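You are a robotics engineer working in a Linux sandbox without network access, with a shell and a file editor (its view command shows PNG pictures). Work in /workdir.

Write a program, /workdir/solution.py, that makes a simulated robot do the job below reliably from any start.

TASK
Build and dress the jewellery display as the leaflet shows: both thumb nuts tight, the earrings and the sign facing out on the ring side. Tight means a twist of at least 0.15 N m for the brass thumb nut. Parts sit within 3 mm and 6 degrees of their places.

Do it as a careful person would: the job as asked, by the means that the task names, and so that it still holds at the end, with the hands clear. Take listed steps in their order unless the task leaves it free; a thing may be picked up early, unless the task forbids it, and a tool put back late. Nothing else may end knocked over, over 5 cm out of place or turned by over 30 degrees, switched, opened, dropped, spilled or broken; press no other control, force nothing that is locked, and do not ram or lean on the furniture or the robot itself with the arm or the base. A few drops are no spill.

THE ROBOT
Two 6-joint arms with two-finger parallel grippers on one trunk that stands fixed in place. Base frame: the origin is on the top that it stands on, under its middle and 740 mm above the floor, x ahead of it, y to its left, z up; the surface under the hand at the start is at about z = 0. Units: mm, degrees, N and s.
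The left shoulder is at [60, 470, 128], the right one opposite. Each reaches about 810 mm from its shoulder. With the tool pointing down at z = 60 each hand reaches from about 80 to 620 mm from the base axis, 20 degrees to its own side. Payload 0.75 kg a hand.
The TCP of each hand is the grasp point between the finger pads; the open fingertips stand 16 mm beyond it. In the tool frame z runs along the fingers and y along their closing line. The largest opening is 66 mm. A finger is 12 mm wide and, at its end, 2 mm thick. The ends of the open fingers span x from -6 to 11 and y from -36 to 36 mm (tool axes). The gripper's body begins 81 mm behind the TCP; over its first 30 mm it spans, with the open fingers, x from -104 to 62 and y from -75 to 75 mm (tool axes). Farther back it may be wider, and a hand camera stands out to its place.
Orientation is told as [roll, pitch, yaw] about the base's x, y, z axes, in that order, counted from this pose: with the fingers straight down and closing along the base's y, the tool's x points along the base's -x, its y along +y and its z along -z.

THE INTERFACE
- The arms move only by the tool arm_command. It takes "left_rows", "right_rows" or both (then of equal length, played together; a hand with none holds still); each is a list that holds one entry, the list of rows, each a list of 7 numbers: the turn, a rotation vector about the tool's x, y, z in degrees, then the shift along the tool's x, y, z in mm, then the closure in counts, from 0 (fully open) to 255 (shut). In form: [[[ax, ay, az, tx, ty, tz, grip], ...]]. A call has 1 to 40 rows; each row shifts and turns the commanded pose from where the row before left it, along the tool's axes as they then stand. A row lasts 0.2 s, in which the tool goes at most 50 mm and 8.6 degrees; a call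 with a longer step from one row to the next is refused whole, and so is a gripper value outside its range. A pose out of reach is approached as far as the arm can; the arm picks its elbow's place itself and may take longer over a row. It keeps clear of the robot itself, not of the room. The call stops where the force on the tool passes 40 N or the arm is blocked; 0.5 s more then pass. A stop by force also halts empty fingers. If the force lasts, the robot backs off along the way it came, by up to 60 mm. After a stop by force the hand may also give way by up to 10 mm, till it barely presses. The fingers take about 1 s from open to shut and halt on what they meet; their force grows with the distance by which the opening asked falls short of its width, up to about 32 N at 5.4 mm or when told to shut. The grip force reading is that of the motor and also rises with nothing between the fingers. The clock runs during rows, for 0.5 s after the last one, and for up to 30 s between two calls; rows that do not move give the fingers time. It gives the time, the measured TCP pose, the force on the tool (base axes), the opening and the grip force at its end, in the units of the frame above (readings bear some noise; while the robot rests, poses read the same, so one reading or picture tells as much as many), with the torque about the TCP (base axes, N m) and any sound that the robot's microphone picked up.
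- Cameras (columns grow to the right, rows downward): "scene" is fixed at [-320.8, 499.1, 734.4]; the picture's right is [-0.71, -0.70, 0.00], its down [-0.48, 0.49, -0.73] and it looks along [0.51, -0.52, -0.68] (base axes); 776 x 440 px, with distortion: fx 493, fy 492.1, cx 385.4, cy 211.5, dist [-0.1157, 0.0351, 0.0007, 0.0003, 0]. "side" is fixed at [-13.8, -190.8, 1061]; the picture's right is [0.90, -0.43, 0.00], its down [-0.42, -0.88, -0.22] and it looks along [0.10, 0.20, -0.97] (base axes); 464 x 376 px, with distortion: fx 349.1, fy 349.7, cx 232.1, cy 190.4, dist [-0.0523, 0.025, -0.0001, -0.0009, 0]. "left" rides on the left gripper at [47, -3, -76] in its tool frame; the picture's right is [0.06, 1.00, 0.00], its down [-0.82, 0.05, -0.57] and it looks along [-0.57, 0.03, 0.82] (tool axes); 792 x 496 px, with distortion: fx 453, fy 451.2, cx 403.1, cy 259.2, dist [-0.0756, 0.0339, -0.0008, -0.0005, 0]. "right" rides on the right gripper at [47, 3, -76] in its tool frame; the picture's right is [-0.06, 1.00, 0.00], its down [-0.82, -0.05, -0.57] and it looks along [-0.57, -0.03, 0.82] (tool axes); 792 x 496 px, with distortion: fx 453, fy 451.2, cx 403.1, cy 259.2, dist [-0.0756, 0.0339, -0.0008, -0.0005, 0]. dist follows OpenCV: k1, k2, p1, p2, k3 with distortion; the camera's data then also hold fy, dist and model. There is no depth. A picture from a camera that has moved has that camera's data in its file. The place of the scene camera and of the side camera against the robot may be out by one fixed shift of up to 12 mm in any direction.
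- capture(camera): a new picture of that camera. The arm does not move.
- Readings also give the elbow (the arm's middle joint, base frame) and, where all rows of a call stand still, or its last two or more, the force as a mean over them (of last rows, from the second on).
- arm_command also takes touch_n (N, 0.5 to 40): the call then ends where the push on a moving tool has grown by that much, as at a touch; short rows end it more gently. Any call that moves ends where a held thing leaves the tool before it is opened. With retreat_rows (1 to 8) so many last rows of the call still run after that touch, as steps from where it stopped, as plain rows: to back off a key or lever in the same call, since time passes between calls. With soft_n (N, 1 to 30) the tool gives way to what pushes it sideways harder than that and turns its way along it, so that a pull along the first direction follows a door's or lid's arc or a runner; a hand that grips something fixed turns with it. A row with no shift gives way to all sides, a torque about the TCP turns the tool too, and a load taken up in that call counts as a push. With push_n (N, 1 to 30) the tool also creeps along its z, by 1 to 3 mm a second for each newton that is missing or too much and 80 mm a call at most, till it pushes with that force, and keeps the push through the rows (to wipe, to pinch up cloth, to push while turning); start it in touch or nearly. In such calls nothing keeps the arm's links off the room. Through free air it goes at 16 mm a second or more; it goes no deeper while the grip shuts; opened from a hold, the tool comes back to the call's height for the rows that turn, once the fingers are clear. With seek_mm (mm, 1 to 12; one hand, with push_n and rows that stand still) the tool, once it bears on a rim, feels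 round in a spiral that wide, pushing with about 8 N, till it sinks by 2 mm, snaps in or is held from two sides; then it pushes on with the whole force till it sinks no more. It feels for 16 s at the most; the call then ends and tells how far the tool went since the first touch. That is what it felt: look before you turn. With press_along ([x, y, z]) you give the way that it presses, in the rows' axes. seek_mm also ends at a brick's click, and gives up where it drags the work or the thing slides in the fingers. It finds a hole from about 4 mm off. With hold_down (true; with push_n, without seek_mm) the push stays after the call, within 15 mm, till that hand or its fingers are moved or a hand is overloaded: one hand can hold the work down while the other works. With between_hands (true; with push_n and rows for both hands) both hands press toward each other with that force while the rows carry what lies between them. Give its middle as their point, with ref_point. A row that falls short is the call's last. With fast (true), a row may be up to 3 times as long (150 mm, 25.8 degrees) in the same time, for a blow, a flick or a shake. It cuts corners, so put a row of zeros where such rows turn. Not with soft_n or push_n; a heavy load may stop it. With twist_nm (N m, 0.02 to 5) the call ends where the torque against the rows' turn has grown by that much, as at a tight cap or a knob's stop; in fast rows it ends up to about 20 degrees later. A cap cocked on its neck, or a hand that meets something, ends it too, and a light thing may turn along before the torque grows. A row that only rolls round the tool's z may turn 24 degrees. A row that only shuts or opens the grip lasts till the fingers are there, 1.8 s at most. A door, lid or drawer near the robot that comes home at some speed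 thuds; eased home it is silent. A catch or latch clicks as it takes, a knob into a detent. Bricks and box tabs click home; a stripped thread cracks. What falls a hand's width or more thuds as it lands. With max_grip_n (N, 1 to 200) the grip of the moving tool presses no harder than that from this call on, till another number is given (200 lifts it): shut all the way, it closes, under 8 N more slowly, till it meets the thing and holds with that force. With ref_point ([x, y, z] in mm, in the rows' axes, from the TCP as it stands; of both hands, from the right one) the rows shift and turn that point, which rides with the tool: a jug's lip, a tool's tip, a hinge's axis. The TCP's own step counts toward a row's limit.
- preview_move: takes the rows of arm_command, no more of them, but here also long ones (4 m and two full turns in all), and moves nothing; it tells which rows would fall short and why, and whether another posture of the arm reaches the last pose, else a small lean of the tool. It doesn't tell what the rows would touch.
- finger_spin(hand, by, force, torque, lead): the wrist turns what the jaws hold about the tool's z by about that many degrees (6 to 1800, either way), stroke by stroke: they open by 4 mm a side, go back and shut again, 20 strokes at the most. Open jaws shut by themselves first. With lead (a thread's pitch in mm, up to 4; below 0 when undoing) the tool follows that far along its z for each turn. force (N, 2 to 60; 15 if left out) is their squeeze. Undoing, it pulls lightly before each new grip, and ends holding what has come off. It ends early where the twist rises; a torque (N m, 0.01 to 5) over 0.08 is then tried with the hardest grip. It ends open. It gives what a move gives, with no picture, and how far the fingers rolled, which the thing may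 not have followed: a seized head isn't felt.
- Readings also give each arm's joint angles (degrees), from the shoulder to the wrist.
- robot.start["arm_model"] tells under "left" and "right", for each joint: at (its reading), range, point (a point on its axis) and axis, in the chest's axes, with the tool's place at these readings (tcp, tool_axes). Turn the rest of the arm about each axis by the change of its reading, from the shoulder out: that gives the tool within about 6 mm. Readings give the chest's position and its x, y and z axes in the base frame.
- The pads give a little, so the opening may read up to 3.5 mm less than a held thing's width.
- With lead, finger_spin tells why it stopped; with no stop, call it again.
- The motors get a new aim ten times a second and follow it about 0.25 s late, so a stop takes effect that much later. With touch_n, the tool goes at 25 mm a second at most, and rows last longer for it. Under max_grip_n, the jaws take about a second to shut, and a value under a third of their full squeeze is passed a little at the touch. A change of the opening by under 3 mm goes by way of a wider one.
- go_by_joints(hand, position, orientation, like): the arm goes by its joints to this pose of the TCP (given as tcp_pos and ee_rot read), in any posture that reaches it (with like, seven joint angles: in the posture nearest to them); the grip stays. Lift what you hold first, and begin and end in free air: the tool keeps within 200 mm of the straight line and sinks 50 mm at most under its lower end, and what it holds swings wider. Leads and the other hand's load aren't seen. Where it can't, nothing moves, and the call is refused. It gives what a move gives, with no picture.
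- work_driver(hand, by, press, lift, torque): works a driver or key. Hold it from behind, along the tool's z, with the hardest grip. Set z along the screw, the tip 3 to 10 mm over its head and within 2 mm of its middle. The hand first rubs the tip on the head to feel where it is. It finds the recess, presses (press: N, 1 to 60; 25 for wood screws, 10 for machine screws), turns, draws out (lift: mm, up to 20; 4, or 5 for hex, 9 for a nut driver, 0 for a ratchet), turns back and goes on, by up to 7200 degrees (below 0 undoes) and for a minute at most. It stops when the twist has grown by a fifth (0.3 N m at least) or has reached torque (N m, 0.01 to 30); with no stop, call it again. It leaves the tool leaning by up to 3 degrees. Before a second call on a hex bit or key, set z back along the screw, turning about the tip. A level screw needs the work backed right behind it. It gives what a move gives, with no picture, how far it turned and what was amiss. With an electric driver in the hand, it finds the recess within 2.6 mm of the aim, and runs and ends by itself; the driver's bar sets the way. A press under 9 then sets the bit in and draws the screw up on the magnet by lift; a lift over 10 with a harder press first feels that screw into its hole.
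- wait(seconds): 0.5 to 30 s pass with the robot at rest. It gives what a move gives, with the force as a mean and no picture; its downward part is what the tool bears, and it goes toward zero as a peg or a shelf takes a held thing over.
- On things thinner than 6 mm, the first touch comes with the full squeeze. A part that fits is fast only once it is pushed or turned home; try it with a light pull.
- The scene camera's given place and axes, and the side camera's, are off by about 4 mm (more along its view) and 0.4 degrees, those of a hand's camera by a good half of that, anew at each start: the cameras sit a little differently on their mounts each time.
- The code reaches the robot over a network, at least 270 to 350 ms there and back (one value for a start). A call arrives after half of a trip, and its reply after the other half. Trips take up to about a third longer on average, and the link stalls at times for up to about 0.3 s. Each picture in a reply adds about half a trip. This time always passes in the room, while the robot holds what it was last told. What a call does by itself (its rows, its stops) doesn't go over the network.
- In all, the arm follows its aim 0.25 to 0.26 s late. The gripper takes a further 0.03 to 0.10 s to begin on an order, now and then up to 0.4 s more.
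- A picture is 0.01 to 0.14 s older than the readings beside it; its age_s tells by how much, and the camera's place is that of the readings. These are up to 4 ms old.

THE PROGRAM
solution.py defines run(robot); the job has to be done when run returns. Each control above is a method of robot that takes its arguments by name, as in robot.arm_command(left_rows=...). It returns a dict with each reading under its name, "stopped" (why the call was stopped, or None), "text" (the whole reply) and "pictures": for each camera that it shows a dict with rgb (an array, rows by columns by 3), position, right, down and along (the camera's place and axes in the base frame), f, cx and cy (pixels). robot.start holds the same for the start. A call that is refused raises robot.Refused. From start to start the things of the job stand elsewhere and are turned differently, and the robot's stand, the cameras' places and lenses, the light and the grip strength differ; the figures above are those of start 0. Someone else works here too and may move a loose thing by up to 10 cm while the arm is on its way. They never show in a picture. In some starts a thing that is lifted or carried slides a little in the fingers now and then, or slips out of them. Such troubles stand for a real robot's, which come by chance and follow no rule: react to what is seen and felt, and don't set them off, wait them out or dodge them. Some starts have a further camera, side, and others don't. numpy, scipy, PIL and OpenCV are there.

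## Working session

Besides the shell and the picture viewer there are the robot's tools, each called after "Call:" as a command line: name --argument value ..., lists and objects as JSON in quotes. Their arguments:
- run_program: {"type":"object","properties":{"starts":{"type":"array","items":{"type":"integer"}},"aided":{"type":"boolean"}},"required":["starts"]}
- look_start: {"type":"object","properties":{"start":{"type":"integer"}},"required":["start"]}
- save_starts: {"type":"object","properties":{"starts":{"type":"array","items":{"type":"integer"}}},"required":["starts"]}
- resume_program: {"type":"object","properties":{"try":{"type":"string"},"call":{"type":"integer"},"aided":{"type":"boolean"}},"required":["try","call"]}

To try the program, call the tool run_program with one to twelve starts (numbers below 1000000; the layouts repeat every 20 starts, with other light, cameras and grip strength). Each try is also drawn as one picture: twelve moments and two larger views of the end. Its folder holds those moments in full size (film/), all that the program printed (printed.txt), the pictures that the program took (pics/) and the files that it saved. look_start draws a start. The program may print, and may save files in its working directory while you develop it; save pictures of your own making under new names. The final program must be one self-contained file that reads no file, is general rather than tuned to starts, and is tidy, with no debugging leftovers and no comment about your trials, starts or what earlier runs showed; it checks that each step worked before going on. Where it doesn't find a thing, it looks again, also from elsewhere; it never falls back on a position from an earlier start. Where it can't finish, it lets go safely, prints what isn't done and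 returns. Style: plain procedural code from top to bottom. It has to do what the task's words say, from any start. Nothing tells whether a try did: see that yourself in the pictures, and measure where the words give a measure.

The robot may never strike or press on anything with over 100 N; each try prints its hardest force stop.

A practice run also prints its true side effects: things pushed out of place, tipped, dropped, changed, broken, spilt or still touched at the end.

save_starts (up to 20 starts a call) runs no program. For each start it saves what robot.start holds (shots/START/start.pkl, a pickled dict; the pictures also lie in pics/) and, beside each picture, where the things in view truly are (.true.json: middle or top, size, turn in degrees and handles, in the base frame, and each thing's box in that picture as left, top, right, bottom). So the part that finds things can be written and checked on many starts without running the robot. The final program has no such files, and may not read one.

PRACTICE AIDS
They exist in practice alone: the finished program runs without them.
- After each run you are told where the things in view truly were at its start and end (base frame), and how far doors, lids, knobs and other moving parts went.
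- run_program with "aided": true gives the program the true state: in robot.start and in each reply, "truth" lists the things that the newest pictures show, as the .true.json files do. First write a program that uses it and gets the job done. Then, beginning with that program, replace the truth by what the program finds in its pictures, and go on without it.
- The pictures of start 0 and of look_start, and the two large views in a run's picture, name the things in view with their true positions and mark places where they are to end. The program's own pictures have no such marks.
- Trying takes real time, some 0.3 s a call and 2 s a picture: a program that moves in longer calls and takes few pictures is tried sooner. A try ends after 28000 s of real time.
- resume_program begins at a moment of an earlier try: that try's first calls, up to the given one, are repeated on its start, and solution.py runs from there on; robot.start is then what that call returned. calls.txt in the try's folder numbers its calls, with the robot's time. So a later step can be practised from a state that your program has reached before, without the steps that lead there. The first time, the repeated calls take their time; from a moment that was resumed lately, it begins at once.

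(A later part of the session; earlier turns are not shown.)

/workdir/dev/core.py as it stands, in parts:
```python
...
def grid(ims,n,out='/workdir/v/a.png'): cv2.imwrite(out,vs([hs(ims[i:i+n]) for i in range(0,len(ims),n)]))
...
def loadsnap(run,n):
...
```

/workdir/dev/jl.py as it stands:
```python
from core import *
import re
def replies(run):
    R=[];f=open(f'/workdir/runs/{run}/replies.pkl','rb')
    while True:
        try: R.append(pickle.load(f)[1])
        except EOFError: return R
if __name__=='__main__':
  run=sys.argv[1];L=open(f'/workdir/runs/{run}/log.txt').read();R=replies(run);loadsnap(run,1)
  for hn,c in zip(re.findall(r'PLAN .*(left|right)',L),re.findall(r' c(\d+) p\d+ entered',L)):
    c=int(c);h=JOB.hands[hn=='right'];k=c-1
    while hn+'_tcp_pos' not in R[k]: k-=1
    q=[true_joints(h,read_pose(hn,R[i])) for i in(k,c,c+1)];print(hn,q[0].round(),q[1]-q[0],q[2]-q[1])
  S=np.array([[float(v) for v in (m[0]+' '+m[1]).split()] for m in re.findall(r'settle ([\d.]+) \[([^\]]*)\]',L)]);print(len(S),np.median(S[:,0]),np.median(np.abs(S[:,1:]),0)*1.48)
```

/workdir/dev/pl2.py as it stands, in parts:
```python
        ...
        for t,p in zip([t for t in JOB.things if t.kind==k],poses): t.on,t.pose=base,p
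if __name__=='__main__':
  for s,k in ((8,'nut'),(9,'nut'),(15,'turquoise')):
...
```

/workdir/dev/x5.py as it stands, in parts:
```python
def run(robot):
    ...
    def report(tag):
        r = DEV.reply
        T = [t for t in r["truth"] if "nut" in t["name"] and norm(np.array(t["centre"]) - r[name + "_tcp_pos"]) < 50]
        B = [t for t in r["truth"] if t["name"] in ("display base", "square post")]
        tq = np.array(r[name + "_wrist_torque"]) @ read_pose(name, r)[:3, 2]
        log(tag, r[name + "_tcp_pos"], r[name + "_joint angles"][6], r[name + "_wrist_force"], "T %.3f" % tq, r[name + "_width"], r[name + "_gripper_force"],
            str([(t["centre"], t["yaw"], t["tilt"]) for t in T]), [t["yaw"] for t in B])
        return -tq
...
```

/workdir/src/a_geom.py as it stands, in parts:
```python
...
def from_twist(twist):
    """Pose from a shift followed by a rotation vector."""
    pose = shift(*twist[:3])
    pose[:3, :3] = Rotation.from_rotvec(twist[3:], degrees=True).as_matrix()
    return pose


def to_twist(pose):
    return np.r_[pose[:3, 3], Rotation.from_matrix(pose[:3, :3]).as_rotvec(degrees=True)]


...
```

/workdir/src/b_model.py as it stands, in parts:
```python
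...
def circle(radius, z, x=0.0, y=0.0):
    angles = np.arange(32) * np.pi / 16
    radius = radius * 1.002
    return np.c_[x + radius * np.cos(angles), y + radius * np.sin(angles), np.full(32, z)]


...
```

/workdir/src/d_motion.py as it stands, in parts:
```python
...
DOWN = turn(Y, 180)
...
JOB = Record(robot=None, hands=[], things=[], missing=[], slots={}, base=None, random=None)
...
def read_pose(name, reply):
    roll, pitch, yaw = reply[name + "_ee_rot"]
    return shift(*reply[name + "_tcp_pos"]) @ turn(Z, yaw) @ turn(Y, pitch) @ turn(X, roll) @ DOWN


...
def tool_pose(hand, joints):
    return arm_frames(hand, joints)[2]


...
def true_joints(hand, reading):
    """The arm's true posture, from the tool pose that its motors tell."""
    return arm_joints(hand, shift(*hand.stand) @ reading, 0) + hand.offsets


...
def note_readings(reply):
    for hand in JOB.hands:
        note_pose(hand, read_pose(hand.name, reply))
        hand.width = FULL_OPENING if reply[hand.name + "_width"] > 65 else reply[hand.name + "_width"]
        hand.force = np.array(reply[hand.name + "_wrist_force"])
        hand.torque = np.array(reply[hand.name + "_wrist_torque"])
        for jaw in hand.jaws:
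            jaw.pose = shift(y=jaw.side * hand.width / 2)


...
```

```bash
cd /workdir; ls -l --time-style=full-iso runs/015_start0/{snap001.pkl,log.txt,film.png} runs/015_start9/{snap001.pkl,log.txt,film.png}; tail -1 runs/015_start0/log.txt runs/015_start9/log.txt 2>/dev/null || tail -qn1 runs/015_start*/log.txt; dev/lg 015_start0 | grep -v -e settle -e measure -e lifted -e SNAP -e watcher -e entered | cut -c1-200
```

```text
-rw-r--r-- 1 agent agent 1343865 1970-01-01 00:00:00.000000000 +0000 runs/015_start0/film.png
-rw-r--r-- 1 agent agent   56590 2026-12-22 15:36:04.333564749 +0000 runs/015_start0/log.txt
-rw-r--r-- 1 agent agent  339491 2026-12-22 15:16:23.264076012 +0000 runs/015_start0/snap001.pkl
-rw-r--r-- 1 agent agent 1384192 1970-01-01 00:00:00.000000000 +0000 runs/015_start9/film.png
-rw-r--r-- 1 agent agent   31994 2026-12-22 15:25:22.562345588 +0000 runs/015_start9/log.txt
-rw-r--r-- 1 agent agent  342900 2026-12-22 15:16:22.262565596 +0000 runs/015_start9/snap001.pkl
1475.8 c671 p226 END cpu 127.81
 790.2 c356 p132 END cpu 95.28
188 c68 p32 survey 18 [809 15]
297 c106 p50 credit rack 0 .82 .98 .56
297 c106 p50 credit shelf 1 .88 .90 .72
297 c106 p50 credit post 2 .66 1.00 .55
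297 c106 p50 credit post 3 .78 1.00 .40
297 c106 p50 credit cone 4 .78 1.00 .70
297 c106 p50 credit cone 5 .70 1.00 .54
297 c106 p50 credit cone 6 .79 1.00 .67
297 c106 p50 credit jade 9 .81 1.00 .65
297 c106 p50 credit amber 10 .68 1.00 .50
297 c106 p50 credit amethyst 11 .84 1.00 .70
297 c106 p50 credit nut 7 .62 1.00 .50
297 c106 p50 credit nut 7 .53 1.00 .38
297 c106 p50 credit nut 8 .75 1.00 .43
297 c106 p50 credit nut 8 .71 1.00 .54
297 c106 p50 credit nut 8 .21 1.00 .07
297 c106 p50 credit nut 8 .06 .73 .03
297 c106 p50 credit nut 8 .74 1.00 .43
297 c106 p50 credit nut 8 .71 1.00 .54
297 c106 p50 credit nut 8 .09 1.00 .05
297 c106 p50 credit nut 8 .07 1.00 .03
297 c106 p50 survey 17 [799 25]
385 c141 p67 credit rack 0 .84 .79 .49
385 c141 p67 credit shelf 1 .79 .68 .64
385 c141 p67 credit post 2 .71 1.00 .56
385 c141 p67 credit post 3 .66 1.00 .38
385 c141 p67 credit cone 4 .76 1.00 .64
385 c141 p67 credit cone 5 .69 1.00 .62
385 c141 p67 credit cone 6 .73 1.00 .61
385 c141 p67 credit jade 9 .80 1.00 .57
385 c141 p67 credit amber 10 .78 1.00 .67
385 c141 p67 credit amethyst 11 .75 1.00 .74
385 c141 p67 credit nut 7 .70 1.00 .53
385 c141 p67 credit nut 8 .58 1.00 .46
385 c141 p67 credit nut 8 .54 1.00 .33
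385 c141 p67 PLAN cone 4 left 7.90 7.85 .00 
402 c147 p69 at grip [-.83 -.4 .43 -.15 -.23 .59]
404 c148 p69 gripped cone 4 14.50 31.80
412 c151 p69 MOVED ring cone [267. 107. 84.] -29.00 1
418 c154 p71 in hand [1.22 -.55 -1.63 -.03 -.04 -.01] miss 7.32
430 c161 p73 in hand [1.22 -.55 -1.65 -.01 -.03 -.01] miss .49
437 c164 p73 pressed [-.46 .47 .61 .16 .24 -.19] [-.5 -1.9 12.1]
438 c167 p75 seen [-.45 -.31 .5 -.41 1.08 -.33] [-4.1 6.3 -1.1]
445 c172 p77 placed cone 4 [-.26 .03 -.08 .42 .32 .01]
445 c172 p77 TRUTH ring cone [-100.91 -33.77 46.] 57.00 {'tilt': 0, 'foot_top_z': [19.0, 74.0]}
445 c172 p77 PLAN cone 5 left 8.17 8.04 .00 
464 c179 p79 at grip [.04 1.71 -.1 -.24 -.15 .59]
469 c182 p80 at grip [.23 .81 .06 -.01 .16 .92]
471 c183 p80 gripped cone 5 14.60 31.90
477 c186 p80 MOVED ring cone [262. 52. 82.] 118.00 1
484 c189 p82 in hand [-.12 -.58 -.96 -.27 -.65 .13] miss 7.33
492 c194 p84 in hand [-.14 -.59 -.93 -.18 -.66 .2] miss .30
499 c197 p84 pressed [.1 -.2 .2 .08 -.02 -.1] [-1.6 1.5 7.7]
500 c200 p86 seen [-.66 .05 .28 -.14 1.46 -.02] [-3. 6. -2.5]
506 c205 p88 placed cone 5 [-.29 .12 -.25 .05 .38 .04]
506 c205 p88 TRUTH ring cone [-45.82 -33.65 46.] -155.00 {'tilt': 0, 'foot_top_z': [19.0, 74.0]}
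506 c205 p88 TRUTH ring cone [-100.91 -33.77 46.] 57.00 {'tilt': 0, 'foot_top_z': [19.0, 74.0]}
506 c205 p88 PLAN cone 6 left 9.33 8.83 6.00 
524 c211 p90 at grip [1.65 -.89 -.27 .28 .06 .17]
526 c213 p91 at grip [-.49 .14 -.59 -.02 -.08 -.12]
528 c214 p91 gripped cone 6 14.60 32.40
536 c217 p91 MOVED ring cone [272. -4. 83.] 41.00 0
542 c220 p93 in hand [1.52 -.58 -.16 .02 -.2 .] miss 5.57
548 c224 p95 in hand [1.39 -.57 .1 .05 -.05 -.02] miss .54
555 c227 p95 pressed [-.14 -.11 .06 .14 -.14 -.08] [-.9 .5 8.3]
556 c230 p97 seen [-.67 .17 .06 -.14 .79 -.13] [-4.1 10.7 -1.]
563 c235 p99 placed cone 6 [-.34 .43 .11 .24 .17 .07]
563 c235 p99 TRUTH ring cone [-45.82 -33.65 46.] -155.00 {'tilt': 0, 'foot_top_z': [19.0, 74.0]}
563 c235 p99 TRUTH ring cone [-100.91 -33.77 46.] 57.00 {'tilt': 0, 'foot_top_z': [19.0, 74.0]}
563 c235 p99 TRUTH ring cone [9.26 -33.53 46.] 128.00 {'tilt': 0, 'foot_top_z': [19.0, 74.0]}
563 c235 p99 PLAN jade 9 left 8.92 8.10 .00 
581 c242 p101 at grip [-.34 .8 .77 -.12 -.15 2.11]
583 c243 p101 gripped jade 9 23.80 32.70
591 c246 p101 MOVED jade ring [265. 103. 107.] 69.00 2
597 c249 p103 in hand [.35 -.68 -1.3 .1 1.84 -.03] miss 1.45
606 c254 p105 in hand [.16 -.66 -.85 -.09 -1.92 .] miss .57
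615 c257 p105 pressed [.61 1.33 -.01 .22 -.2 .16] [.6 -1. 12.]
616 c260 p107 seen [.4 1.19 -.2 .24 -.76 .08] [-3. 5.8 1.6]
622 c265 p109 placed jade 9 [-.34 .98 .76 .46 .05 .16]
622 c265 p109 TRUTH jade ring [-100.8 -31.77 36.] 156.00 {'tilt': 0, 'foot_top_z': [31.0, 40.0]}
622 c265 p109 PLAN amber 10 left 8.92 8.09 .00 
638 c271 p111 at grip [-.7 2.55 .16 -.32 .17 -1.67]
648 c276 p112 at grip [.13 .65 -.71 -.12 -.17 -.83]
650 c277 p112 gripped amber 10 23.00 32.20
657 c280 p112 MOVED amber ring [263. 47. 108.] -67.00 1
663 c283 p114 in hand [-.47 -.57 -.83 -.06 -2.88 .02] miss 3.89
673 c289 p116 in hand [-.45 -.6 -.99 -.12 -2.6 -.01] miss 1.00
681 c294 p118 in hand [-.42 -.59 -1.02 -.13 -2.28 -.02] miss .40
690 c297 p118 pressed [.99 .91 -.11 .3 -.17 -.31] [.8 -3.3 12.5]
692 c300 p120 seen [-.94 1.05 .64 .49 1.25 -.4] [-2. 5.3 .2]
698 c305 p122 placed amber 10 [-.42 .9 .43 -.45 -.33 .02]
698 c305 p122 TRUTH amber ring [-45.77 -32.65 36.] 19.00 {'tilt': 0, 'foot_top_z': [31.0, 40.0]}
698 c305 p122 PLAN amethyst 11 left 10.49 10.92 18.00 
714 c311 p124 at grip [-.24 1.37 -1.03 -.36 -.24 -.05]
726 c317 p125 at grip [.66 .11 -.79 .1 -.14 -.1]
728 c318 p125 gripped amethyst 11 23.30 32.00
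736 c321 p125 MOVED amethyst ring [268. -5. 95.] 29.00 1
744 c324 p127 in hand [-.51 -.69 -.86 .13 -2.61 .09] miss 2.06
754 c330 p129 in hand [-.5 -.57 -.88 -.03 -3.09 .02] miss .55
763 c333 p129 pressed [-.38 .69 .29 .49 .22 .05] [2. -9.5 12.2]
764 c336 p131 seen [-.67 .84 1.02 .5 -1.79 .09] [-1.7 5.9 -.2]
771 c341 p133 placed amethyst 11 [-.22 .91 -.28 .75 .59 .09]
771 c341 p133 TRUTH amethyst ring [10.31 -32.58 36.] 117.00 {'tilt': 0, 'foot_top_z': [31.0, 40.0]}
771 c341 p133 PLAN sign right 9.55 8.00 6.00 
790 c348 p135 at grip [-1.25 .14 -1.21 .28 -.13 .29]
798 c352 p136 at grip [-2.01 -.5 1.23 -.23 -.32 -.08]
800 c354 p137 at grip [1.07 .15 -1.62 .12 .03 .11]
802 c355 p137 gripped sign 1.70 32.10
814 c358 p137 MOVED small sign [277. -78. 83.] -88.00 1
821 c361 p139 in hand [-.99 .41 .52 -.42 .2 .22] miss 8.51
838 c370 p141 in hand [-.85 .43 .57 -.43 .03 .21] miss .53
845 c373 p141 pressed [-.23 -.52 -.54 -.05 .24 -.03] [.1 .4 11.]
846 c376 p143 seen [-.2 -.03 -.01 .45 -.08 -.22] [-2.6 -5.2 -1.3]
852 c381 p145 placed sign [-.33 .01 .08 -.22 -.2 .27]
852 c381 p145 TRUTH small sign [81.32 -34.3 39.] .00 {'tilt': 0, 'foot_top_z': [16.0, 62.0]}
852 c381 p145 fetch nut 7 9.53
852 c381 p145 fetch nut 8 11.79
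852 c381 p145 PLAN post 2 left 8.03 8.05 6.00 
878 c389 p147 at grip [.62 -.19 -.01 -.06 -.22 -.04]
880 c390 p147 gripped post 2 18.70 32.00
886 c393 p147 MOVED square post [334. 122. 116.] -87.00 2
892 c396 p149 in hand [-.75 -.55 -1.06 -.56 .3 -.19] miss 6.81
900 c401 p151 in hand [-.74 -.54 -1.03 -.5 .26 -.21] miss .74
907 c404 p151 pressed [.12 .76 -.33 .24 -.24 .16] [.6 -1.5 12.8]
909 c407 p153 seen [.72 .23 .14 -.13 .41 .] [-2.8 3.9 -.3]
916 c412 p155 placed post 2 [-.56 -.03 -.27 .14 -.35 .09]
916 c412 p155 TRUTH square post [-112.27 35.93 70.] .00 {'tilt': 0, 'foot_top_z': [10.0, 129.0]}
916 c412 p155 PLAN post 3 right 8.37 8.11 6.00 
931 c418 p157 at grip [1.22 -1.67 .48 .24 -.68 -.04]
941 c423 p158 at grip [.55 -.35 .03 .09 -.05 -.13]
943 c424 p158 gripped post 3 18.80 32.30
956 c430 p160 in hand [.02 .36 -1.47 -.03 .21 -.06] miss 7.67
962 c434 p162 in hand [-.02 .27 -1.52 .02 .1 .4] miss 1.99
968 c438 p164 in hand [-.02 .27 -1.51 .03 .12 .37] miss .47
975 c441 p164 pressed [.26 -.74 .62 -.19 .01 -.17] [-1.1 -2.8 11.9]
976 c444 p166 seen [.56 -.32 .57 .11 -.33 -.3] [-3.8 -5.9 -2.5]
984 c449 p168 placed post 3 [-.02 -.98 .64 .01 -.09 .4]
984 c449 p168 TRUTH square post [-112.27 35.93 70.] .00 {'tilt': 0, 'foot_top_z': [10.0, 129.0]}
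984 c449 p168 TRUTH square post [112. 35.19 70.] .00 {'tilt': 0, 'foot_top_z': [10.0, 129.0]}
984 c449 p168 PLAN shelf 1 right 20.70 8.73 12.00 
1001 c455 p170 at grip [-1.86 -1.14 -1.51 -.16 -.29 .52]
1009 c459 p171 at grip [.2 -1.41 -.36 .07 -.09 -.03]
1012 c461 p172 at grip [.05 -.84 .51 .15 .03 .49]
1014 c462 p172 gripped shelf 1 34.90 32.30
1022 c465 p172 MOVED slotted shelf [332. 9. 154.] -87.00 1
1030 c468 p174 in hand [-.56 .34 -1. -.36 -.19 -.22] miss 5.57
1040 c474 p176 in hand [-.95 .36 -.89 -.63 -.2 -.15] miss 1.48
1053 c481 p178 in hand [-.85 .35 -.9 -.55 -.2 -.14] miss 1.18
1068 c489 p180 in hand [-.41 .35 -.99 -.49 -.18 -.13] miss .64
1076 c492 p180 pressed [.7 -.18 -.65 -.05 -.3 -.13] [6.1 8.9 8.4]
1077 c495 p182 seen [.36 -.03 -.15 -.09 -.13 -.09] [1.1 2.3 1.8]
1083 c500 p184 placed shelf 1 [.09 .19 -.39 -.72 .15 -.03]
1083 c500 p184 TRUTH slotted shelf [-.17 35.06 113.] .00 {'tilt': 0, 'foot_top_z': [105.0, 121.0]}
1083 c500 p184 PLAN nut 8 left 12.32 13.36 24.00 
1107 c507 p186 at grip [-1.23 .75 -.22 -.35 .12 -.26]
1110 c509 p187 at grip [.09 -.23 .69 -.3 -.06 .07]
1112 c510 p187 gripped nut 8 24.00 32.00
1122 c513 p187 MOVED brass thumb nut [327. 121. 171.] -155.00 1
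1128 c516 p189 in hand [-.09 -.55 -1.2 -.38 -.6 -.11] miss 3.55
1143 c524 p191 in hand [-.07 -.53 -1.28 -.41 -.64 -.16] miss .98
1149 c526 p191 pressed [-1.95 -.65 -.04 .01 .51 .1] [1. . 8.]
1150 c529 p193 seen [-.31 -.2 -.11 -.11 -.88 .] [-1.2 1.5 -1.3]
1156 c534 p195 placed nut 8 [-.19 .34 .19 .38 -.13 -.28]
1156 c534 p195 TRUTH brass thumb nut [-112.22 36.92 135.] -69.00 {'tilt': 0, 'foot_top_z': [127.0, 144.0]}
1156 c534 p195 PLAN nut 7 right 9.53 11.75 12.00 
1178 c541 p197 at grip [-1.62 -.69 .13 .08 .34 1.05]
1186 c545 p198 at grip [-.75 -.98 -.39 .24 -. -.27]
1188 c546 p198 gripped nut 7 23.50 32.10
1198 c549 p198 MOVED brass thumb nut [332. -99. 169.] 22.00 2
1205 c552 p200 in hand [.34 .31 -.05 -.17 -1.02 -.03] miss 10.06
1218 c559 p202 in hand [.35 .29 -.1 -.03 -1.06 -.] miss .63
1223 c561 p202 pressed [-1.54 -.83 .12 .4 .75 -.15] [5.8 5.1 5.7]
1225 c564 p204 seen [-.46 -.47 .15 .66 -1.73 -.14] [-4.8 -6.1 -2.2]
1231 c569 p206 placed nut 7 [-.11 .36 .18 .25 -1.34 -.07]
1231 c569 p206 TRUTH brass thumb nut [-112.22 36.92 135.] -69.00 {'tilt': 0, 'foot_top_z': [127.0, 144.0]}
1231 c569 p206 TRUTH brass thumb nut [112. 35.19 135.] 107.00 {'tilt': 0, 'foot_top_z': [127.0, 144.0]}
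1251 c576 p208 at nut [-1.7 .62 -1.72 -.18 -.78 -.02] .52
1256 c579 p209 at nut [-.13 .58 -.49 .06 .02 .26] .49
1267 c581 p209 stroke 155.09 .11 23.30 116.14 [-2.9 4. -2.6]
1272 c584 p210 at nut [-2.54 -.75 -.83 .15 -1.2 -.04] .48
1278 c587 p211 at nut [-.23 .47 .42 .09 .17 .01] .45
1288 c589 p211 stroke 155.15 .11 23.90 115.27 [-.5 .8 -.3]
1294 c592 p212 at nut [-1.67 -.62 .14 -.08 -.64 -.02] .48
1301 c596 p213 at nut [-.79 .28 -.04 -.06 -.04 -.13] .45
1312 c598 p213 stroke 155.07 .13 23.90 114.41 [.3 -1.4 .6]
1318 c601 p214 at nut [-1.91 -1.23 -.88 .33 -.69 -.08] .53
1325 c605 p215 at nut [-.33 -.18 -.1 .21 .11 .03] .53
1336 c607 p215 stroke 154.98 .13 23.70 113.54 [-1.6 1.1 -1.2]
1341 c610 p216 at nut [-1.41 -.99 -1.2 .22 -.73 -.36] .47
1347 c613 p217 at nut [-.53 .28 -.17 -.1 -.1 -.02] .48
1357 c615 p217 stroke 154.83 .15 24.00 112.68 [-.4 -.6 -1.3]
1363 c618 p218 at nut [-2.42 -.15 -.76 .06 -1.25 -.36] .46
1377 c625 p219 at nut [-.36 .04 -.1 .06 .09 -.1] .46
1387 c627 p219 stroke 154.99 .15 23.90 111.82 [3. -3.2 1.9]
1393 c630 p220 at nut [-1.91 -.5 .07 -.12 -.69 -.5] .46
1398 c633 p221 at nut [-.66 .14 -.8 .38 .03 -.04] .38
1409 c635 p221 MOVED brass thumb nut [336. -103. 136.] 20.00 3
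1409 c635 p221 stroke 154.59 .23 23.50 111.00 [1.4 -3.4 -.5]
1414 c638 p222 at nut [1.41 -.71 -3.22 .47 -.42 -.54] .52
1424 c643 p223 at nut [-.6 .47 .48 .08 -.19 -.11] .43
1439 c652 p223 MOVED brass thumb nut [350. -102. 136.] 20.00 4
1453 c660 p223 twists .12 [. . -.03 -.03 -.01 .03 .08 .08 .1 -.17] .09 .00
1456 c663 p224 at nut [-16.86 -9.02 -1.55 1.16 -3.59 .04] .57
1462 c666 p225 at nut [.48 -.24 -.56 .19 -.02 -.06] .51
1471 c668 p225 MOVED display base [303. 1. 13.] -89.00 0
1471 c668 p225 MOVED square post [334. 113. 70.] -89.00 2
1471 c668 p225 MOVED square post [342. -111. 70.] -89.00 0
1471 c668 p225 MOVED slotted shelf [338. 1. 113.] -88.00 2
1471 c668 p225 MOVED ring cone [269. 45. 46.] 117.00 0
1471 c668 p225 MOVED jade ring [268. 100. 36.] 69.00 0
1471 c668 p225 MOVED ring cone [267. 99. 46.] -30.00 0
1471 c668 p225 MOVED amber ring [270. 45. 36.] -69.00 0
1471 c668 p225 MOVED ring cone [270. -10. 46.] 41.00 0
1471 c668 p225 MOVED amethyst ring [271. -10. 36.] 29.00 0
1471 c668 p225 MOVED small sign [272. -82. 39.] -88.00 0
1471 c668 p225 MOVED brass thumb nut [342. -111. 135.] 18.00 0
1471 c668 p225 stroke 62.64 -.10 .20 111.00 [-.1 .5 -.5]
1475 c670 p225 MOVED display base [324. 3. 22.] -82.00 9
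1475 c670 p225 MOVED square post [357. 123. 71.] -82.00 15
1475 c670 p225 MOVED square post [389. -99. 72.] -81.00 15
1475 c670 p225 MOVED slotted shelf [385. 15. 116.] -81.00 15
1475 c670 p225 MOVED ring cone [290. 44. 60.] 125.00 9
1475 c670 p225 MOVED jade ring [281. 97. 49.] 77.00 9
1475 c670 p225 MOVED ring cone [282. 98. 60.] -22.00 9
1475 c670 p225 MOVED amber ring [289. 44. 49.] -61.00 9
1475 c670 p225 MOVED ring cone [298. -11. 60.] 49.00 9
1475 c670 p225 MOVED amethyst ring [298. -11. 49.] 36.00 9
1475 c670 p225 MOVED small sign [309. -81. 53.] -82.00 15
1475 c670 p225 MOVED brass thumb nut [406. -95. 135.] 26.00 15
1475 c671 p226 Traceback (most recent call last):
 File "solution.py", line 1557, in run
 try: fn(Proxy(robot))
 ~~^^^^^^^^^^^^^^
 File "solution.py", line 1479, in run
 tighten(nut)
 ~~~~~~~^^^^^
 File "solution.py", line 1394, in tighten
 twists.append(draw_tight(hand, nut))
 ~~~~~~~~~~^^^^^^^^^^^
 File "solution.py", line 1365, in draw_tight
 surround(hand, nut, -STROKE, PINCH[0, 3])
 ~~~~~~~~^^^^^^^^^^^^^^^^^^^^^^^^^^^^^^^^^
 File "solution.py", line 1356, in surround
 goal = within_reach(hand, sight_grip(hand, nut, nut_grip(hand, nut, wrist_angle, off_axis)))
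 ~~~~~~~~~~^^^^^^^^^^^^^^^^^^^^^^^^^^^^^^^^^^^^^^^^^^^^^^^^^^^^^^^
 File "solution.py", line 1200, in sight_grip
 confirm([part], pictures)
 ~~~~~~~^^^^^^^^^^^^^^^^^^
 File "solution.py", line 1187, in confirm
 raise Trouble("the %s isn't where it was expected" % thing.kind)
<run_path>.Trouble: the nut isn't where it was expected

1475 c671 p226 END cpu 127.81
```

```bash
cd /workdir; ls -l --time-style=full-iso runs/010_start*/log.txt | cut -c35-; cat > dev/tr.py <<'E'
from jl import *
run=sys.argv[1];R=replies(run);h=sys.argv[2];names=sys.argv[5:]
for c in range(int(sys.argv[3]),int(sys.argv[4])+1):
    r=R[c]
    if h+'_tcp_pos' not in r: continue
    P=read_pose(h,r)
    print(c,'%.0f'%r['clock'],r[h+'_tcp_pos'],-r[h+'_joint angles'][6],'F',r[h+'_wrist_force'],'T%.2f'%-(np.array(r[h+'_wrist_torque'])@P[:3,2]),'w',r[h+'_width'],' '.join('%s %s %d/%d'%(t['name'].split()[-1],','.join('%d'%v for v in t['centre']),t['yaw'],t['tilt']) for t in r.get('truth',[]) if any(n in t['name'] for n in names)),(r['stopped'] or '')[:150])
E
cd dev; python tr.py 015_start0 left 626 668 nut shelf post | sed 's/, /,/g'
```

```text
-12-22 13:28:44.845367245 +0000 runs/010_start0/log.txt
-12-22 13:29:14.436494450 +0000 runs/010_start1/log.txt
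-12-22 13:29:23.339835018 +0000 runs/010_start2/log.txt
-12-22 13:28:35.441738399 +0000 runs/010_start3/log.txt
-12-22 13:28:25.827454186 +0000 runs/010_start4/log.txt
-12-22 13:28:51.384826952 +0000 runs/010_start5/log.txt
-12-22 13:28:46.983455079 +0000 runs/010_start6/log.txt
-12-22 13:28:33.393072593 +0000 runs/010_start7/log.txt
-12-22 13:28:50.747958787 +0000 runs/010_start8/log.txt
-12-22 13:29:03.907455792 +0000 runs/010_start9/log.txt
626 1379 [332.3,119.0,139.9] -155.2 F [-1.3,3.6,1.1] T-0.09 w 23.9 post 331,121,70 -89/0 post 342,-103,70 -87/0 shelf 336,9,113 -87/0 nut 331,121,131 100/0 nut 342,-103,135 20/0 
627 1388 [333.5,118.9,139.9] 155.7 F [3.0,-3.2,1.9] T0.15 w 23.9 post 332,121,70 -89/1 post 342,-103,70 -88/0 shelf 338,10,113 -88/1 nut 333,122,131 148/1 nut 342,-103,135 19/0 
628 1389 [333.3,119.8,139.4] 155.9 F [-1.3,2.3,-0.3] T0.05 w 43.8 post 331,121,70 -89/0 post 342,-103,70 -88/0 shelf 337,9,113 -87/0 nut 331,121,130 148/0 nut 342,-103,135 19/0 
629 1393 [332.9,120.8,139.7] -155.2 F [-1.5,3.1,0.2] T-0.09 w 43.8 post 331,121,70 -89/0 post 342,-103,70 -88/0 shelf 337,9,113 -87/0 nut 331,121,130 148/0 nut 342,-103,135 19/0 
631 1396 [333.1,119.1,137.9] -154.9 F [-1.1,1.7,1.1] T-0.11 w 43.8 post 331,121,70 -89/0 post 342,-103,70 -88/0 shelf 337,9,113 -87/0 nut 331,121,130 148/0 nut 342,-103,135 19/0 
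632 1398 [333.0,119.4,140.7] -155.2 F [1.0,-0.9,3.0] T-0.12 w 43.8 post 331,121,70 -89/0 post 342,-103,70 -88/0 shelf 337,9,113 -87/0 nut 331,121,130 148/0 nut 342,-103,135 19/0 
634 1400 [332.0,118.9,140.4] -155.2 F [1.5,-1.0,3.6] T-0.10 w 23.5 post 331,121,69 -89/0 post 342,-103,70 -88/0 shelf 336,9,113 -87/0 nut 331,121,130 148/0 nut 342,-103,135 19/0 
635 1409 [332.7,118.2,141.1] 155.3 F [1.4,-3.4,-0.5] T0.23 w 23.5 post 332,121,71 -90/1 post 340,-103,70 -87/3 shelf 335,9,115 -89/1 nut 333,121,130 -162/1 nut 336,-103,136 20/3 
636 1411 [332.8,118.7,141.2] 155.7 F [0.8,-1.2,-0.3] T0.15 w 43.4 post 331,121,70 -88/0 post 342,-103,70 -87/0 shelf 337,9,113 -87/0 nut 331,121,129 -160/0 nut 342,-103,135 20/0 
637 1415 [333.9,118.7,142.5] -155.5 F [1.7,-2.4,2.0] T-0.08 w 43.4 post 331,121,70 -88/0 post 342,-103,70 -87/0 shelf 337,9,113 -87/0 nut 331,121,129 -160/0 nut 342,-103,135 20/0 
639 1418 [333.2,120.5,140.9] -155.1 F [1.0,-0.2,3.5] T-0.16 w 43.4 post 331,121,70 -88/0 post 342,-103,70 -87/0 shelf 337,9,113 -87/0 nut 331,121,129 -160/0 nut 342,-103,135 20/0 
640 1420 [331.5,119.9,138.3] -155.5 F [0.7,0.3,2.5] T-0.10 w 43.4 post 331,121,70 -88/0 post 342,-103,70 -87/0 shelf 337,9,113 -87/0 nut 331,121,129 -160/0 nut 342,-103,135 20/0 
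641 1422 [332.8,119.4,140.1] -155.0 F [1.6,-1.1,2.6] T-0.12 w 43.4 post 331,121,70 -88/0 post 342,-103,70 -87/0 shelf 337,9,113 -87/0 nut 331,121,129 -160/0 nut 342,-103,135 20/0 
642 1424 [332.4,120.5,139.2] -155.0 F [0.8,-0.1,2.9] T-0.12 w 43.4 post 331,121,70 -88/0 post 342,-103,70 -87/0 shelf 337,9,113 -87/0 nut 331,121,129 -160/0 nut 342,-103,135 20/0 
644 1427 [331.7,121.9,138.5] -154.3 F [-3.0,3.1,-1.8] T0.14 w 43.4 post 331,121,70 -88/0 post 342,-103,70 -87/0 shelf 337,9,113 -87/0 nut 331,121,129 -160/0 nut 342,-103,135 20/0 
645 1428 [331.7,122.9,138.7] -152.7 F [-0.6,1.5,-0.9] T0.14 w 43.4 post 331,121,70 -88/0 post 342,-103,70 -87/0 shelf 337,9,113 -87/0 nut 331,121,129 -160/0 nut 342,-103,135 20/0 
646 1430 [331.0,124.4,138.5] -150.4 F [-5.5,6.8,-2.0] T0.11 w 43.4 post 331,121,70 -88/0 post 342,-103,70 -87/0 shelf 337,9,113 -87/0 nut 331,121,129 -160/0 nut 342,-103,135 20/0 
647 1432 [331.0,124.7,138.6] -148.2 F [-0.6,-0.2,0.5] T0.12 w 43.4 post 331,121,70 -88/0 post 342,-103,70 -87/0 shelf 337,9,113 -87/0 nut 331,121,129 -160/0 nut 342,-103,135 20/0 
648 1433 [330.7,125.9,138.8] -146.4 F [-4.3,5.5,-1.4] T0.11 w 43.4 post 331,121,70 -88/0 post 342,-103,70 -87/0 shelf 337,9,113 -87/0 nut 331,121,129 -160/0 nut 342,-103,135 20/0 
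649 1435 [330.2,127.2,138.9] -144.3 F [-4.0,5.3,-1.3] T0.12 w 43.4 post 331,121,70 -88/0 post 342,-103,70 -87/0 shelf 337,9,113 -87/0 nut 331,121,129 -160/0 nut 342,-103,135 20/0 
650 1437 [330.1,127.7,139.0] -142.3 F [-1.7,1.3,-1.4] T0.10 w 43.4 post 331,121,70 -88/0 post 342,-103,70 -87/0 shelf 337,9,113 -87/0 nut 331,121,129 -160/0 nut 342,-103,135 20/0 
651 1438 [329.7,128.5,139.3] -140.3 F [-1.9,4.5,-0.8] T0.12 w 43.4 post 331,121,70 -88/0 post 342,-103,70 -87/0 shelf 337,9,113 -87/0 nut 331,121,129 -160/0 nut 342,-103,135 20/0 
652 1440 [330.5,129.1,139.4] -140.1 F [-4.8,7.5,0.0] T0.07 w 22.8 post 330,121,70 -86/1 post 346,-102,70 -87/4 shelf 339,9,114 -85/1 nut 328,121,130 -158/1 nut 350,-102,136 20/4 
653 1442 [331.3,129.3,139.5] -138.3 F [-1.5,1.3,0.3] T0.08 w 22.3 post 330,121,70 -86/1 post 346,-102,70 -87/4 shelf 339,9,114 -85/1 nut 329,121,130 -158/1 nut 350,-102,136 20/4 
654 1443 [331.8,129.8,139.5] -136.1 F [-3.2,3.7,0.0] T0.09 w 22.2 post 330,121,70 -86/1 post 345,-102,70 -87/3 shelf 339,9,114 -85/1 nut 329,121,130 -158/1 nut 349,-102,136 20/3 
655 1445 [332.3,130.0,139.5] -134.1 F [-0.8,-0.1,0.5] T0.10 w 22.1 post 330,121,70 -86/1 post 345,-102,70 -87/3 shelf 338,9,114 -85/1 nut 329,121,130 -158/1 nut 348,-102,136 20/3 
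656 1447 [332.9,130.2,139.4] -132.2 F [0.4,-0.8,-0.8] T0.15 w 21.9 post 330,121,70 -87/1 post 342,-103,70 -87/0 shelf 336,9,113 -86/1 nut 329,121,130 -159/1 nut 343,-103,135 20/0 
657 1448 [333.3,130.4,139.5] -130.2 F [-0.3,0.9,-0.6] T0.19 w 21.9 post 330,121,70 -87/1 post 342,-103,70 -87/0 shelf 336,9,113 -87/1 nut 329,121,130 -160/1 nut 342,-103,135 20/0 
658 1450 [333.6,130.4,139.6] -128.3 F [-3.1,4.2,0.0] T0.20 w 21.4 post 330,121,70 -88/1 post 342,-103,70 -87/0 shelf 335,9,113 -87/1 nut 329,121,130 -160/1 nut 342,-103,135 20/0 
659 1452 [334.0,130.6,139.7] -126.3 F [-0.6,1.6,-0.3] T0.22 w 21.4 post 330,121,70 -89/1 post 340,-103,70 -87/3 shelf 333,9,114 -88/1 nut 329,121,130 -161/1 nut 337,-103,136 20/3 
660 1454 [339.4,136.2,141.5] -124.3 F [2.4,-2.7,1.4] T-0.05 w 0.0 post 330,120,70 -87/1 post 343,-103,70 -87/0 shelf 336,8,113 -87/1 nut 328,120,130 -149/1 nut 343,-103,135 20/0 stopped in row 4 (left hand): the held thing left the tool; the commanded pose is now the measured one
661 1456 [338.9,136.4,141.5] -124.3 F [0.2,-0.8,-0.4] T-0.04 w 44.6 post 331,120,70 -88/0 post 343,-103,70 -87/0 shelf 337,8,113 -87/0 nut 331,120,129 -150/0 nut 343,-103,135 20/0 
662 1457 [338.3,136.4,141.4] -154.5 F [-1.2,2.1,0.1] T-0.16 w 44.6 post 331,120,70 -88/0 post 343,-103,70 -87/0 shelf 337,8,113 -87/0 nut 331,120,129 -150/0 nut 343,-103,135 20/0 
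664 1460 [332.1,118.8,137.4] -154.4 F [0.6,-0.2,2.4] T-0.14 w 44.6 post 331,120,70 -88/0 post 343,-103,70 -87/0 shelf 337,8,113 -87/0 nut 331,120,129 -150/0 nut 343,-103,135 20/0 
665 1462 [333.5,117.6,139.5] -155.3 F [0.2,-1.2,2.9] T-0.05 w 44.6 post 331,120,70 -88/0 post 343,-103,70 -87/0 shelf 337,8,113 -87/0 nut 331,120,129 -150/0 nut 343,-103,135 20/0 
667 1464 [332.8,117.4,138.4] -155.3 F [-1.3,3.4,2.8] T-0.08 w 23.4 post 331,120,69 -88/0 post 343,-103,70 -87/0 shelf 337,8,113 -87/0 nut 331,120,129 -150/0 nut 343,-103,135 20/0 
668 1471 [340.0,126.5,138.3] 63.3 F [-0.1,0.5,-0.5] T-0.10 w 0.2 post 334,113,70 -89/2 post 342,-111,70 -89/0 shelf 338,1,113 -88/2 nut 332,113,130 178/2 nut 342,-111,135 18/0 stopped in row 30 (left hand): the held thing left the tool; the commanded pose is now the measured one
```

```bash
cd /workdir; dev/lg 015_start9 'fetch' | grep -v -e settle -e lifted -e SNAP  | cut -c1-200 | head -50
```

```text
701 c317 p119 fetch nut 7 inf
701 c317 p119 PLAN nut 7 left 13.99 9.57 18.00 
717 c320 p120 measure [-.12 -.07 -.2] | nut .76/1.00
721 c323 p121 measure [.12 . .33] | nut .74/.97
721 c323 p121 at grip [-3.44 .67 -1.25 .13 -.41 -.49]
731 c328 p122 measure [.04 . .25] | nut .73/.91
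731 c328 p122 at grip [-1.33 .33 1.03 -.12 -.13 -.31]
734 c330 p123 measure [.08 .02 .27] | nut .74/.91
734 c330 p123 at grip [-1.08 .1 .32 .02 .11 -.]
736 c331 p123 gripped nut 7 23.50 32.30
746 c334 p123 MOVED brass thumb nut [202. 56. 38.] 133.00 1
746 c334 p123 watcher 80 53.11
753 c337 p125 measure [.85 -1.08 -1.26] [1.8 .36 -.35] | nut .84/.80 | nut .82/.75
753 c337 p125 in hand [-.49 -.22 -1.06 -.16 -.74 .02] miss 10.08
764 c343 p127 measure [.76 -1.07 -1.04] [1.62 .22 -.38] | nut .84/.81 | nut .83/.74
764 c343 p127 in hand [-.33 -.23 -1.25 -.14 -.5 .02] miss .70
767 c344 p127 entered [-.68 -.57 .34 -.54 .13 -.19] [-4.9 8.7 8.]
769 c345 p127 pressed [-.12 1.22 .34 .06 -.22 -.11] [2.1 -1.1 11.5]
770 c348 p129 measure [.69 -.96 -1.] [1.5 .26 -.31] | nut .83/.80 | nut .82/.74
770 c348 p129 seen [.27 1.18 .54 .03 -.54 -.11] [-2.5 4. 1.3]
776 c353 p131 measure [.95 -1.21 -1.04] [1.84 .4 -.37] | nut .72/1.00 | nut .85/1.00
776 c353 p131 placed nut 7 [200.61 49.24 . -.01 . -90.69]
776 c353 p131 fetch nut 8 8.53
776 c353 p131 PLAN post 3 left 8.45 8.90 12.00 
790 c356 p132 measure [-.41 -.02 -1.33] | post .81/.93
790 c356 p132 Traceback (most recent call last):
 File "solution.py", line 1557, in run
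 try: fn(Proxy(robot))
 ~~^^^^^^^^^^^^^^
 File "solution.py", line 1476, in run
 posts = install(frame[:2])
 File "solution.py", line 1432, in install
 move_part(part, moves)
 ~~~~~~~~~^^^^^^^^^^^^^
 File "solution.py", line 1324, in move_part
 pick_up(part, taking)
 ~~~~~~~^^^^^^^^^^^^^^
 File "solution.py", line 1212, in pick_up
 ~~~~~~^^^^^^^^^^^^^^^^^^^^^^^^^^^^^^^^^^^^^^^^^^^^^^^^^^^^^^^^^^^^^^^^^^^^^^^^
 command(hand, posture + hand.lag + np.outer([2, 2, 1.25, .5, -.25, -1, -1], JOINT_PLAY))
 ~~~~~~~^^^^^^^^^^^^^^^^^^^^^^^^^^^^^^^^^^^^^^^^^^^^^^^^^^^^^^^^^^^^^^^^^^^^^^^^^^^^^^^^^^^
 File "solution.py", line 630, in command
 stopped = send(hand, postures)
 File "solution.py", line 621, in send
 reply = JOB.robot.arm_command(**{hand.name + "_rows": [rows]}, **options)
 File "solution.py", line 1517, in call
 r = getattr(self.r, name)(**kw)
 ~~~~~~~~~~~~^^
```

```bash
cd /workdir/dev; cat > jf.py <<'E'
from core import *
import matplotlib
E
python -c "import matplotlib" ; cat > jf.py <<'E'
from core import *
def jac(h,q):
    P=tool_pose(h,q);J=[]
    for i in range(6):
        Q=tool_pose(h,q+np.eye(6)[i]*.01);J.append(np.r_[(Q-P)[:3,3]/1000,Rotation.from_matrix(Q[:3,:3]@P[:3,:3].T).as_rotvec()]/np.radians(.01))
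    return np.array(J)
def plot(xs,ys,xr,yr,title,cols=None,S=260):
    im=np.full((S,S,3),255,np.uint8);cv2.line(im,(S//2,0),(S//2,S),(200,200,200));cv2.line(im,(0,S//2),(S,S//2),(200,200,200))
    for k,(x,y) in enumerate(zip(xs,ys)): cv2.circle(im,(int(S/2+x/xr*S/2),int(S/2-y/yr*S/2)),1,(0,0,0) if cols is None else cols[k],-1)
    cv2.putText(im,'%s x+-%.2f y+-%.2f'%(title,xr,yr),(2,12),0,.4,(0,0,200));return im
if __name__=='__main__':
  ims=[]
  for run in sys.argv[1:]:
    D={}
    for n in range(1,len(glob.glob(f'/workdir/runs/{run}/snap*'))+1):
        loadsnap(run,n)
        for h in JOB.hands:
            q=true_joints(h,h.reading);D[tuple(h.force)]=np.r_[true_joints(h,h.aim)-q,-jac(h,q-h.offsets)@np.r_[h.force,h.torque],h.side,h.lag]
    D=np.array(list(D.values()))
    for i in range(6):
        ims.append(plot(D[:,i],D[:,6+i],[1,2,2,1,1,1][i],[8,10,6,2,2,.4][i],'j%d'%(i+1),[(255,0,0) if s>0 else (0,0,255) for s in D[:,12]]))
    for s in (1,-1): print(run,s,'lag',D[D[:,12]==s,13:].mean(0),D[D[:,12]==s,13:].std(0))
  grid(ims,6)
E
rm -f ../v/a.png; python jf.py 015_start0 015_start9
```

```text
015_start0 1 lag [ 0.1  -0.28  0.01 -0.22  0.02  0.4 ] [0.09 0.27 0.25 0.29 0.17 0.25]
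015_start0 -1 lag [ 0.12 -0.42 -0.21  0.27  0.3   0.19] [0.17 0.36 0.22 0.36 0.29 0.26]
015_start9 1 lag [ 0.02 -0.6   0.24 -0.03 -0.09  0.12] [0.05 0.29 0.33 0.24 0.28 0.21]
015_start9 -1 lag [ 0.21 -0.77  0.39  0.18 -0.23  0.24] [0.09 0.36 0.27 0.27 0.18 0.19]Traceback (most recent call last):
  File "<string>", line 1, in <module>
    import matplotlib
ModuleNotFoundError: No module named 'matplotlib'
```

View /workdir/v/a.png

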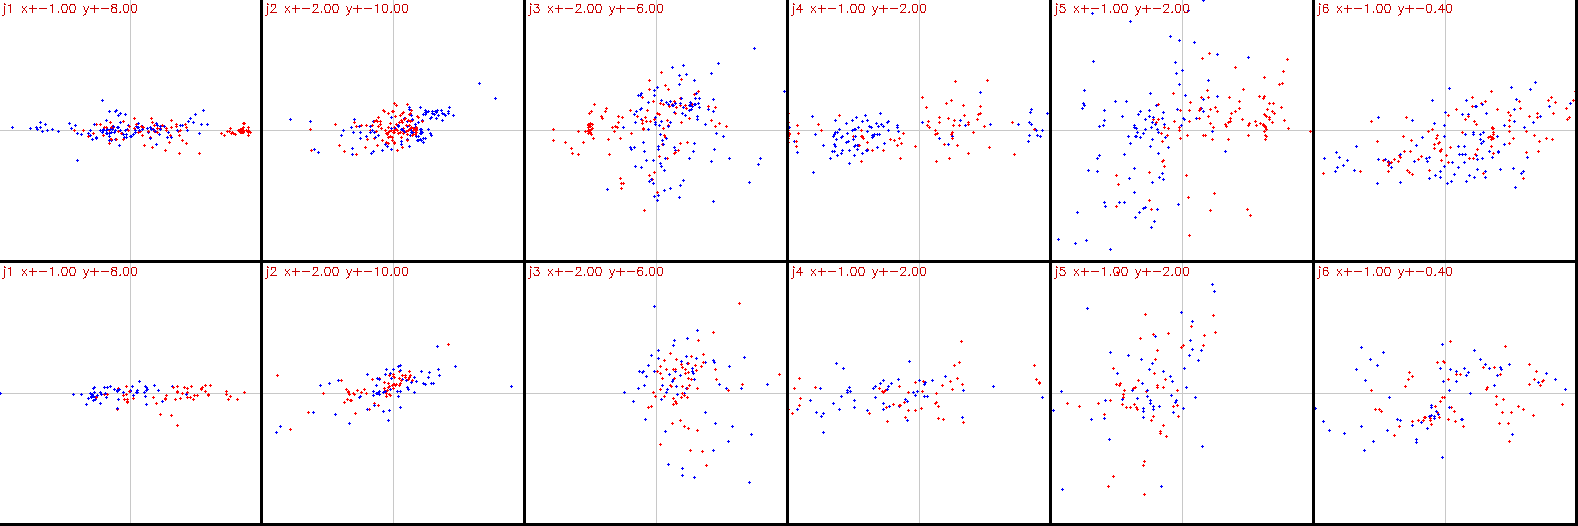

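```bash
cd /workdir/dev; cat > jf2.py <<'E'
from jf import *
ims=[]
for run in sys.argv[1:]:
  D=[{},{}]
  for n in range(1,len(glob.glob(f'/workdir/runs/{run}/snap*'))-8):
    loadsnap(run,n)
    for d,h in zip(D,JOB.hands):
        q=true_joints(h,h.reading);d[tuple(h.force)]=(h.aim,q,-jac(h,q-h.offsets)@np.r_[h.force,h.torque],-jac(h,q-h.offsets)[:,2])
  from jl import replies
  st=replies(run)[0]
  for d,h in zip(D,JOB.hands):
    A,q,t,g=map(np.array,zip(*d.values()));S=read_pose(h.name,st)
    def err(x): return true_joints(h,S@from_twist(x[:6])@inv(S)@A@from_twist(x[18:24]))-q
    def f(x): return np.r_[(err(x)-t*x[6:12]-g*x[12:18]).ravel(),x[18:]*.01]
    r=least_squares(f,np.zeros(24),loss='soft_l1',f_scale=.1);x=r.x
    print(run,h.name,len(q),'E',x[:6],'R',x[18:],'1/k',x[6:12],'sag',x[12:18],'\n   res',f(x)[:-6].reshape(-1,6).std(0),'before',err(x*0).std(0),'start',st[h.name+'_tcp_pos'],st[h.name+'_ee_rot'],'aim0',to_twist(S@from_twist(x[:6])@DOWN),'skew',np.median(h.skews,0),np.std(h.skews,0))
    e=err(x)-g*x[12:18]
    for i in range(6): ims.append(plot(e[:,i],t[:,i],[1,2,2,1,1,1][i],[3,6,6,2,2,.4][i],'j%d'%(i+1),S=230))
grid(ims,6)
E
rm -f ../v/a.png; python jf2.py 015_start0 015_start9
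```

```text
015_start0 left 102 E [ -0.17   0.02 -10.23   0.77  -1.05  -0.24] R [-0.29  0.11  0.52  0.03 -0.05  0.02] 1/k [ 0.14  0.19  0.17  0.29 -0.04  3.08] sag [54.65 -0.89 -1.79 -2.7  -1.43  4.12] 
   res [0.2  0.4  0.28 0.14 0.24 0.24] before [0.33 0.53 0.49 0.64 0.31 0.55] start [374.9, 183.5, 216.2] [0.9, 0.9, -0.4] aim0 [375.23 183.36 226.42   0.13  -0.15  -0.17] skew [-0.07  0.07 -0.11  0.05  0.08 -0.11] [0.04 0.08 0.13 0.06 0.09 0.11]
015_start0 right 102 E [-1.87  0.63 -7.51 -1.07 -0.97 -0.05] R [-0.22  0.69  0.04  0.05  0.03  0.04] 1/k [-0.    0.14  0.22  0.34  0.05  3.39] sag [-14.36  -1.26  -1.97  -2.54  -2.03   0.44] 
   res [0.2  0.27 0.33 0.14 0.25 0.23] before [0.48 0.32 0.62 0.72 0.38 0.53] start [322.8, -141.6, 216.2] [-0.9, 0.7, 0.3] aim0 [ 324.76 -140.84  223.68    0.17   -0.27    0.36] skew [ 0.07  0.02  0.02  0.04 -0.07 -0.02] [0.04 0.06 0.08 0.06 0.06 0.08]
015_start9 left 54 E [-0.7   0.67 -9.97  0.93 -1.09  0.08] R [-0.12 -0.34 -0.36  0.05  0.03 -0.13] 1/k [0.24 0.31 0.02 0.18 0.06 2.46] sag [-28.52  -2.13  -1.33  -2.23  -2.22  -5.84] 
   res [0.18 0.37 0.3  0.2  0.21 0.21] before [0.41 0.62 0.47 0.67 0.35 0.48] start [372.6, 188.3, 216.3] [0.8, 0.9, -0.3] aim0 [373.46 188.83 226.27  -0.13  -0.18  -0.38] skew [-0.04  0.04 -0.08 -0.01 -0.01 -0.01] [0.04 0.07 0.12 0.05 0.07 0.05]
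015_start9 right 54 E [-1.93 -0.93 -7.42 -0.81 -0.52  0.3 ] R [-0.7  -0.27 -0.33 -0.08 -0.06 -0.16] 1/k [0.05 0.22 0.15 0.09 0.02 2.41] sag [21.6  -1.2  -1.3  -2.57 -2.76  7.44] 
   res [0.22 0.34 0.19 0.13 0.14 0.16] before [0.4  0.47 0.37 0.54 0.27 0.36] start [328.8, -126.2, 251.0] [-0.9, 0.8, 0.4] aim0 [ 330.84 -127.    258.41   -0.09    0.28    0.11] skew [ 0.07 -0.02  0.06 -0.04 -0.06  0.04] [0.03 0.08 0.14 0.05 0.08 0.07]
```

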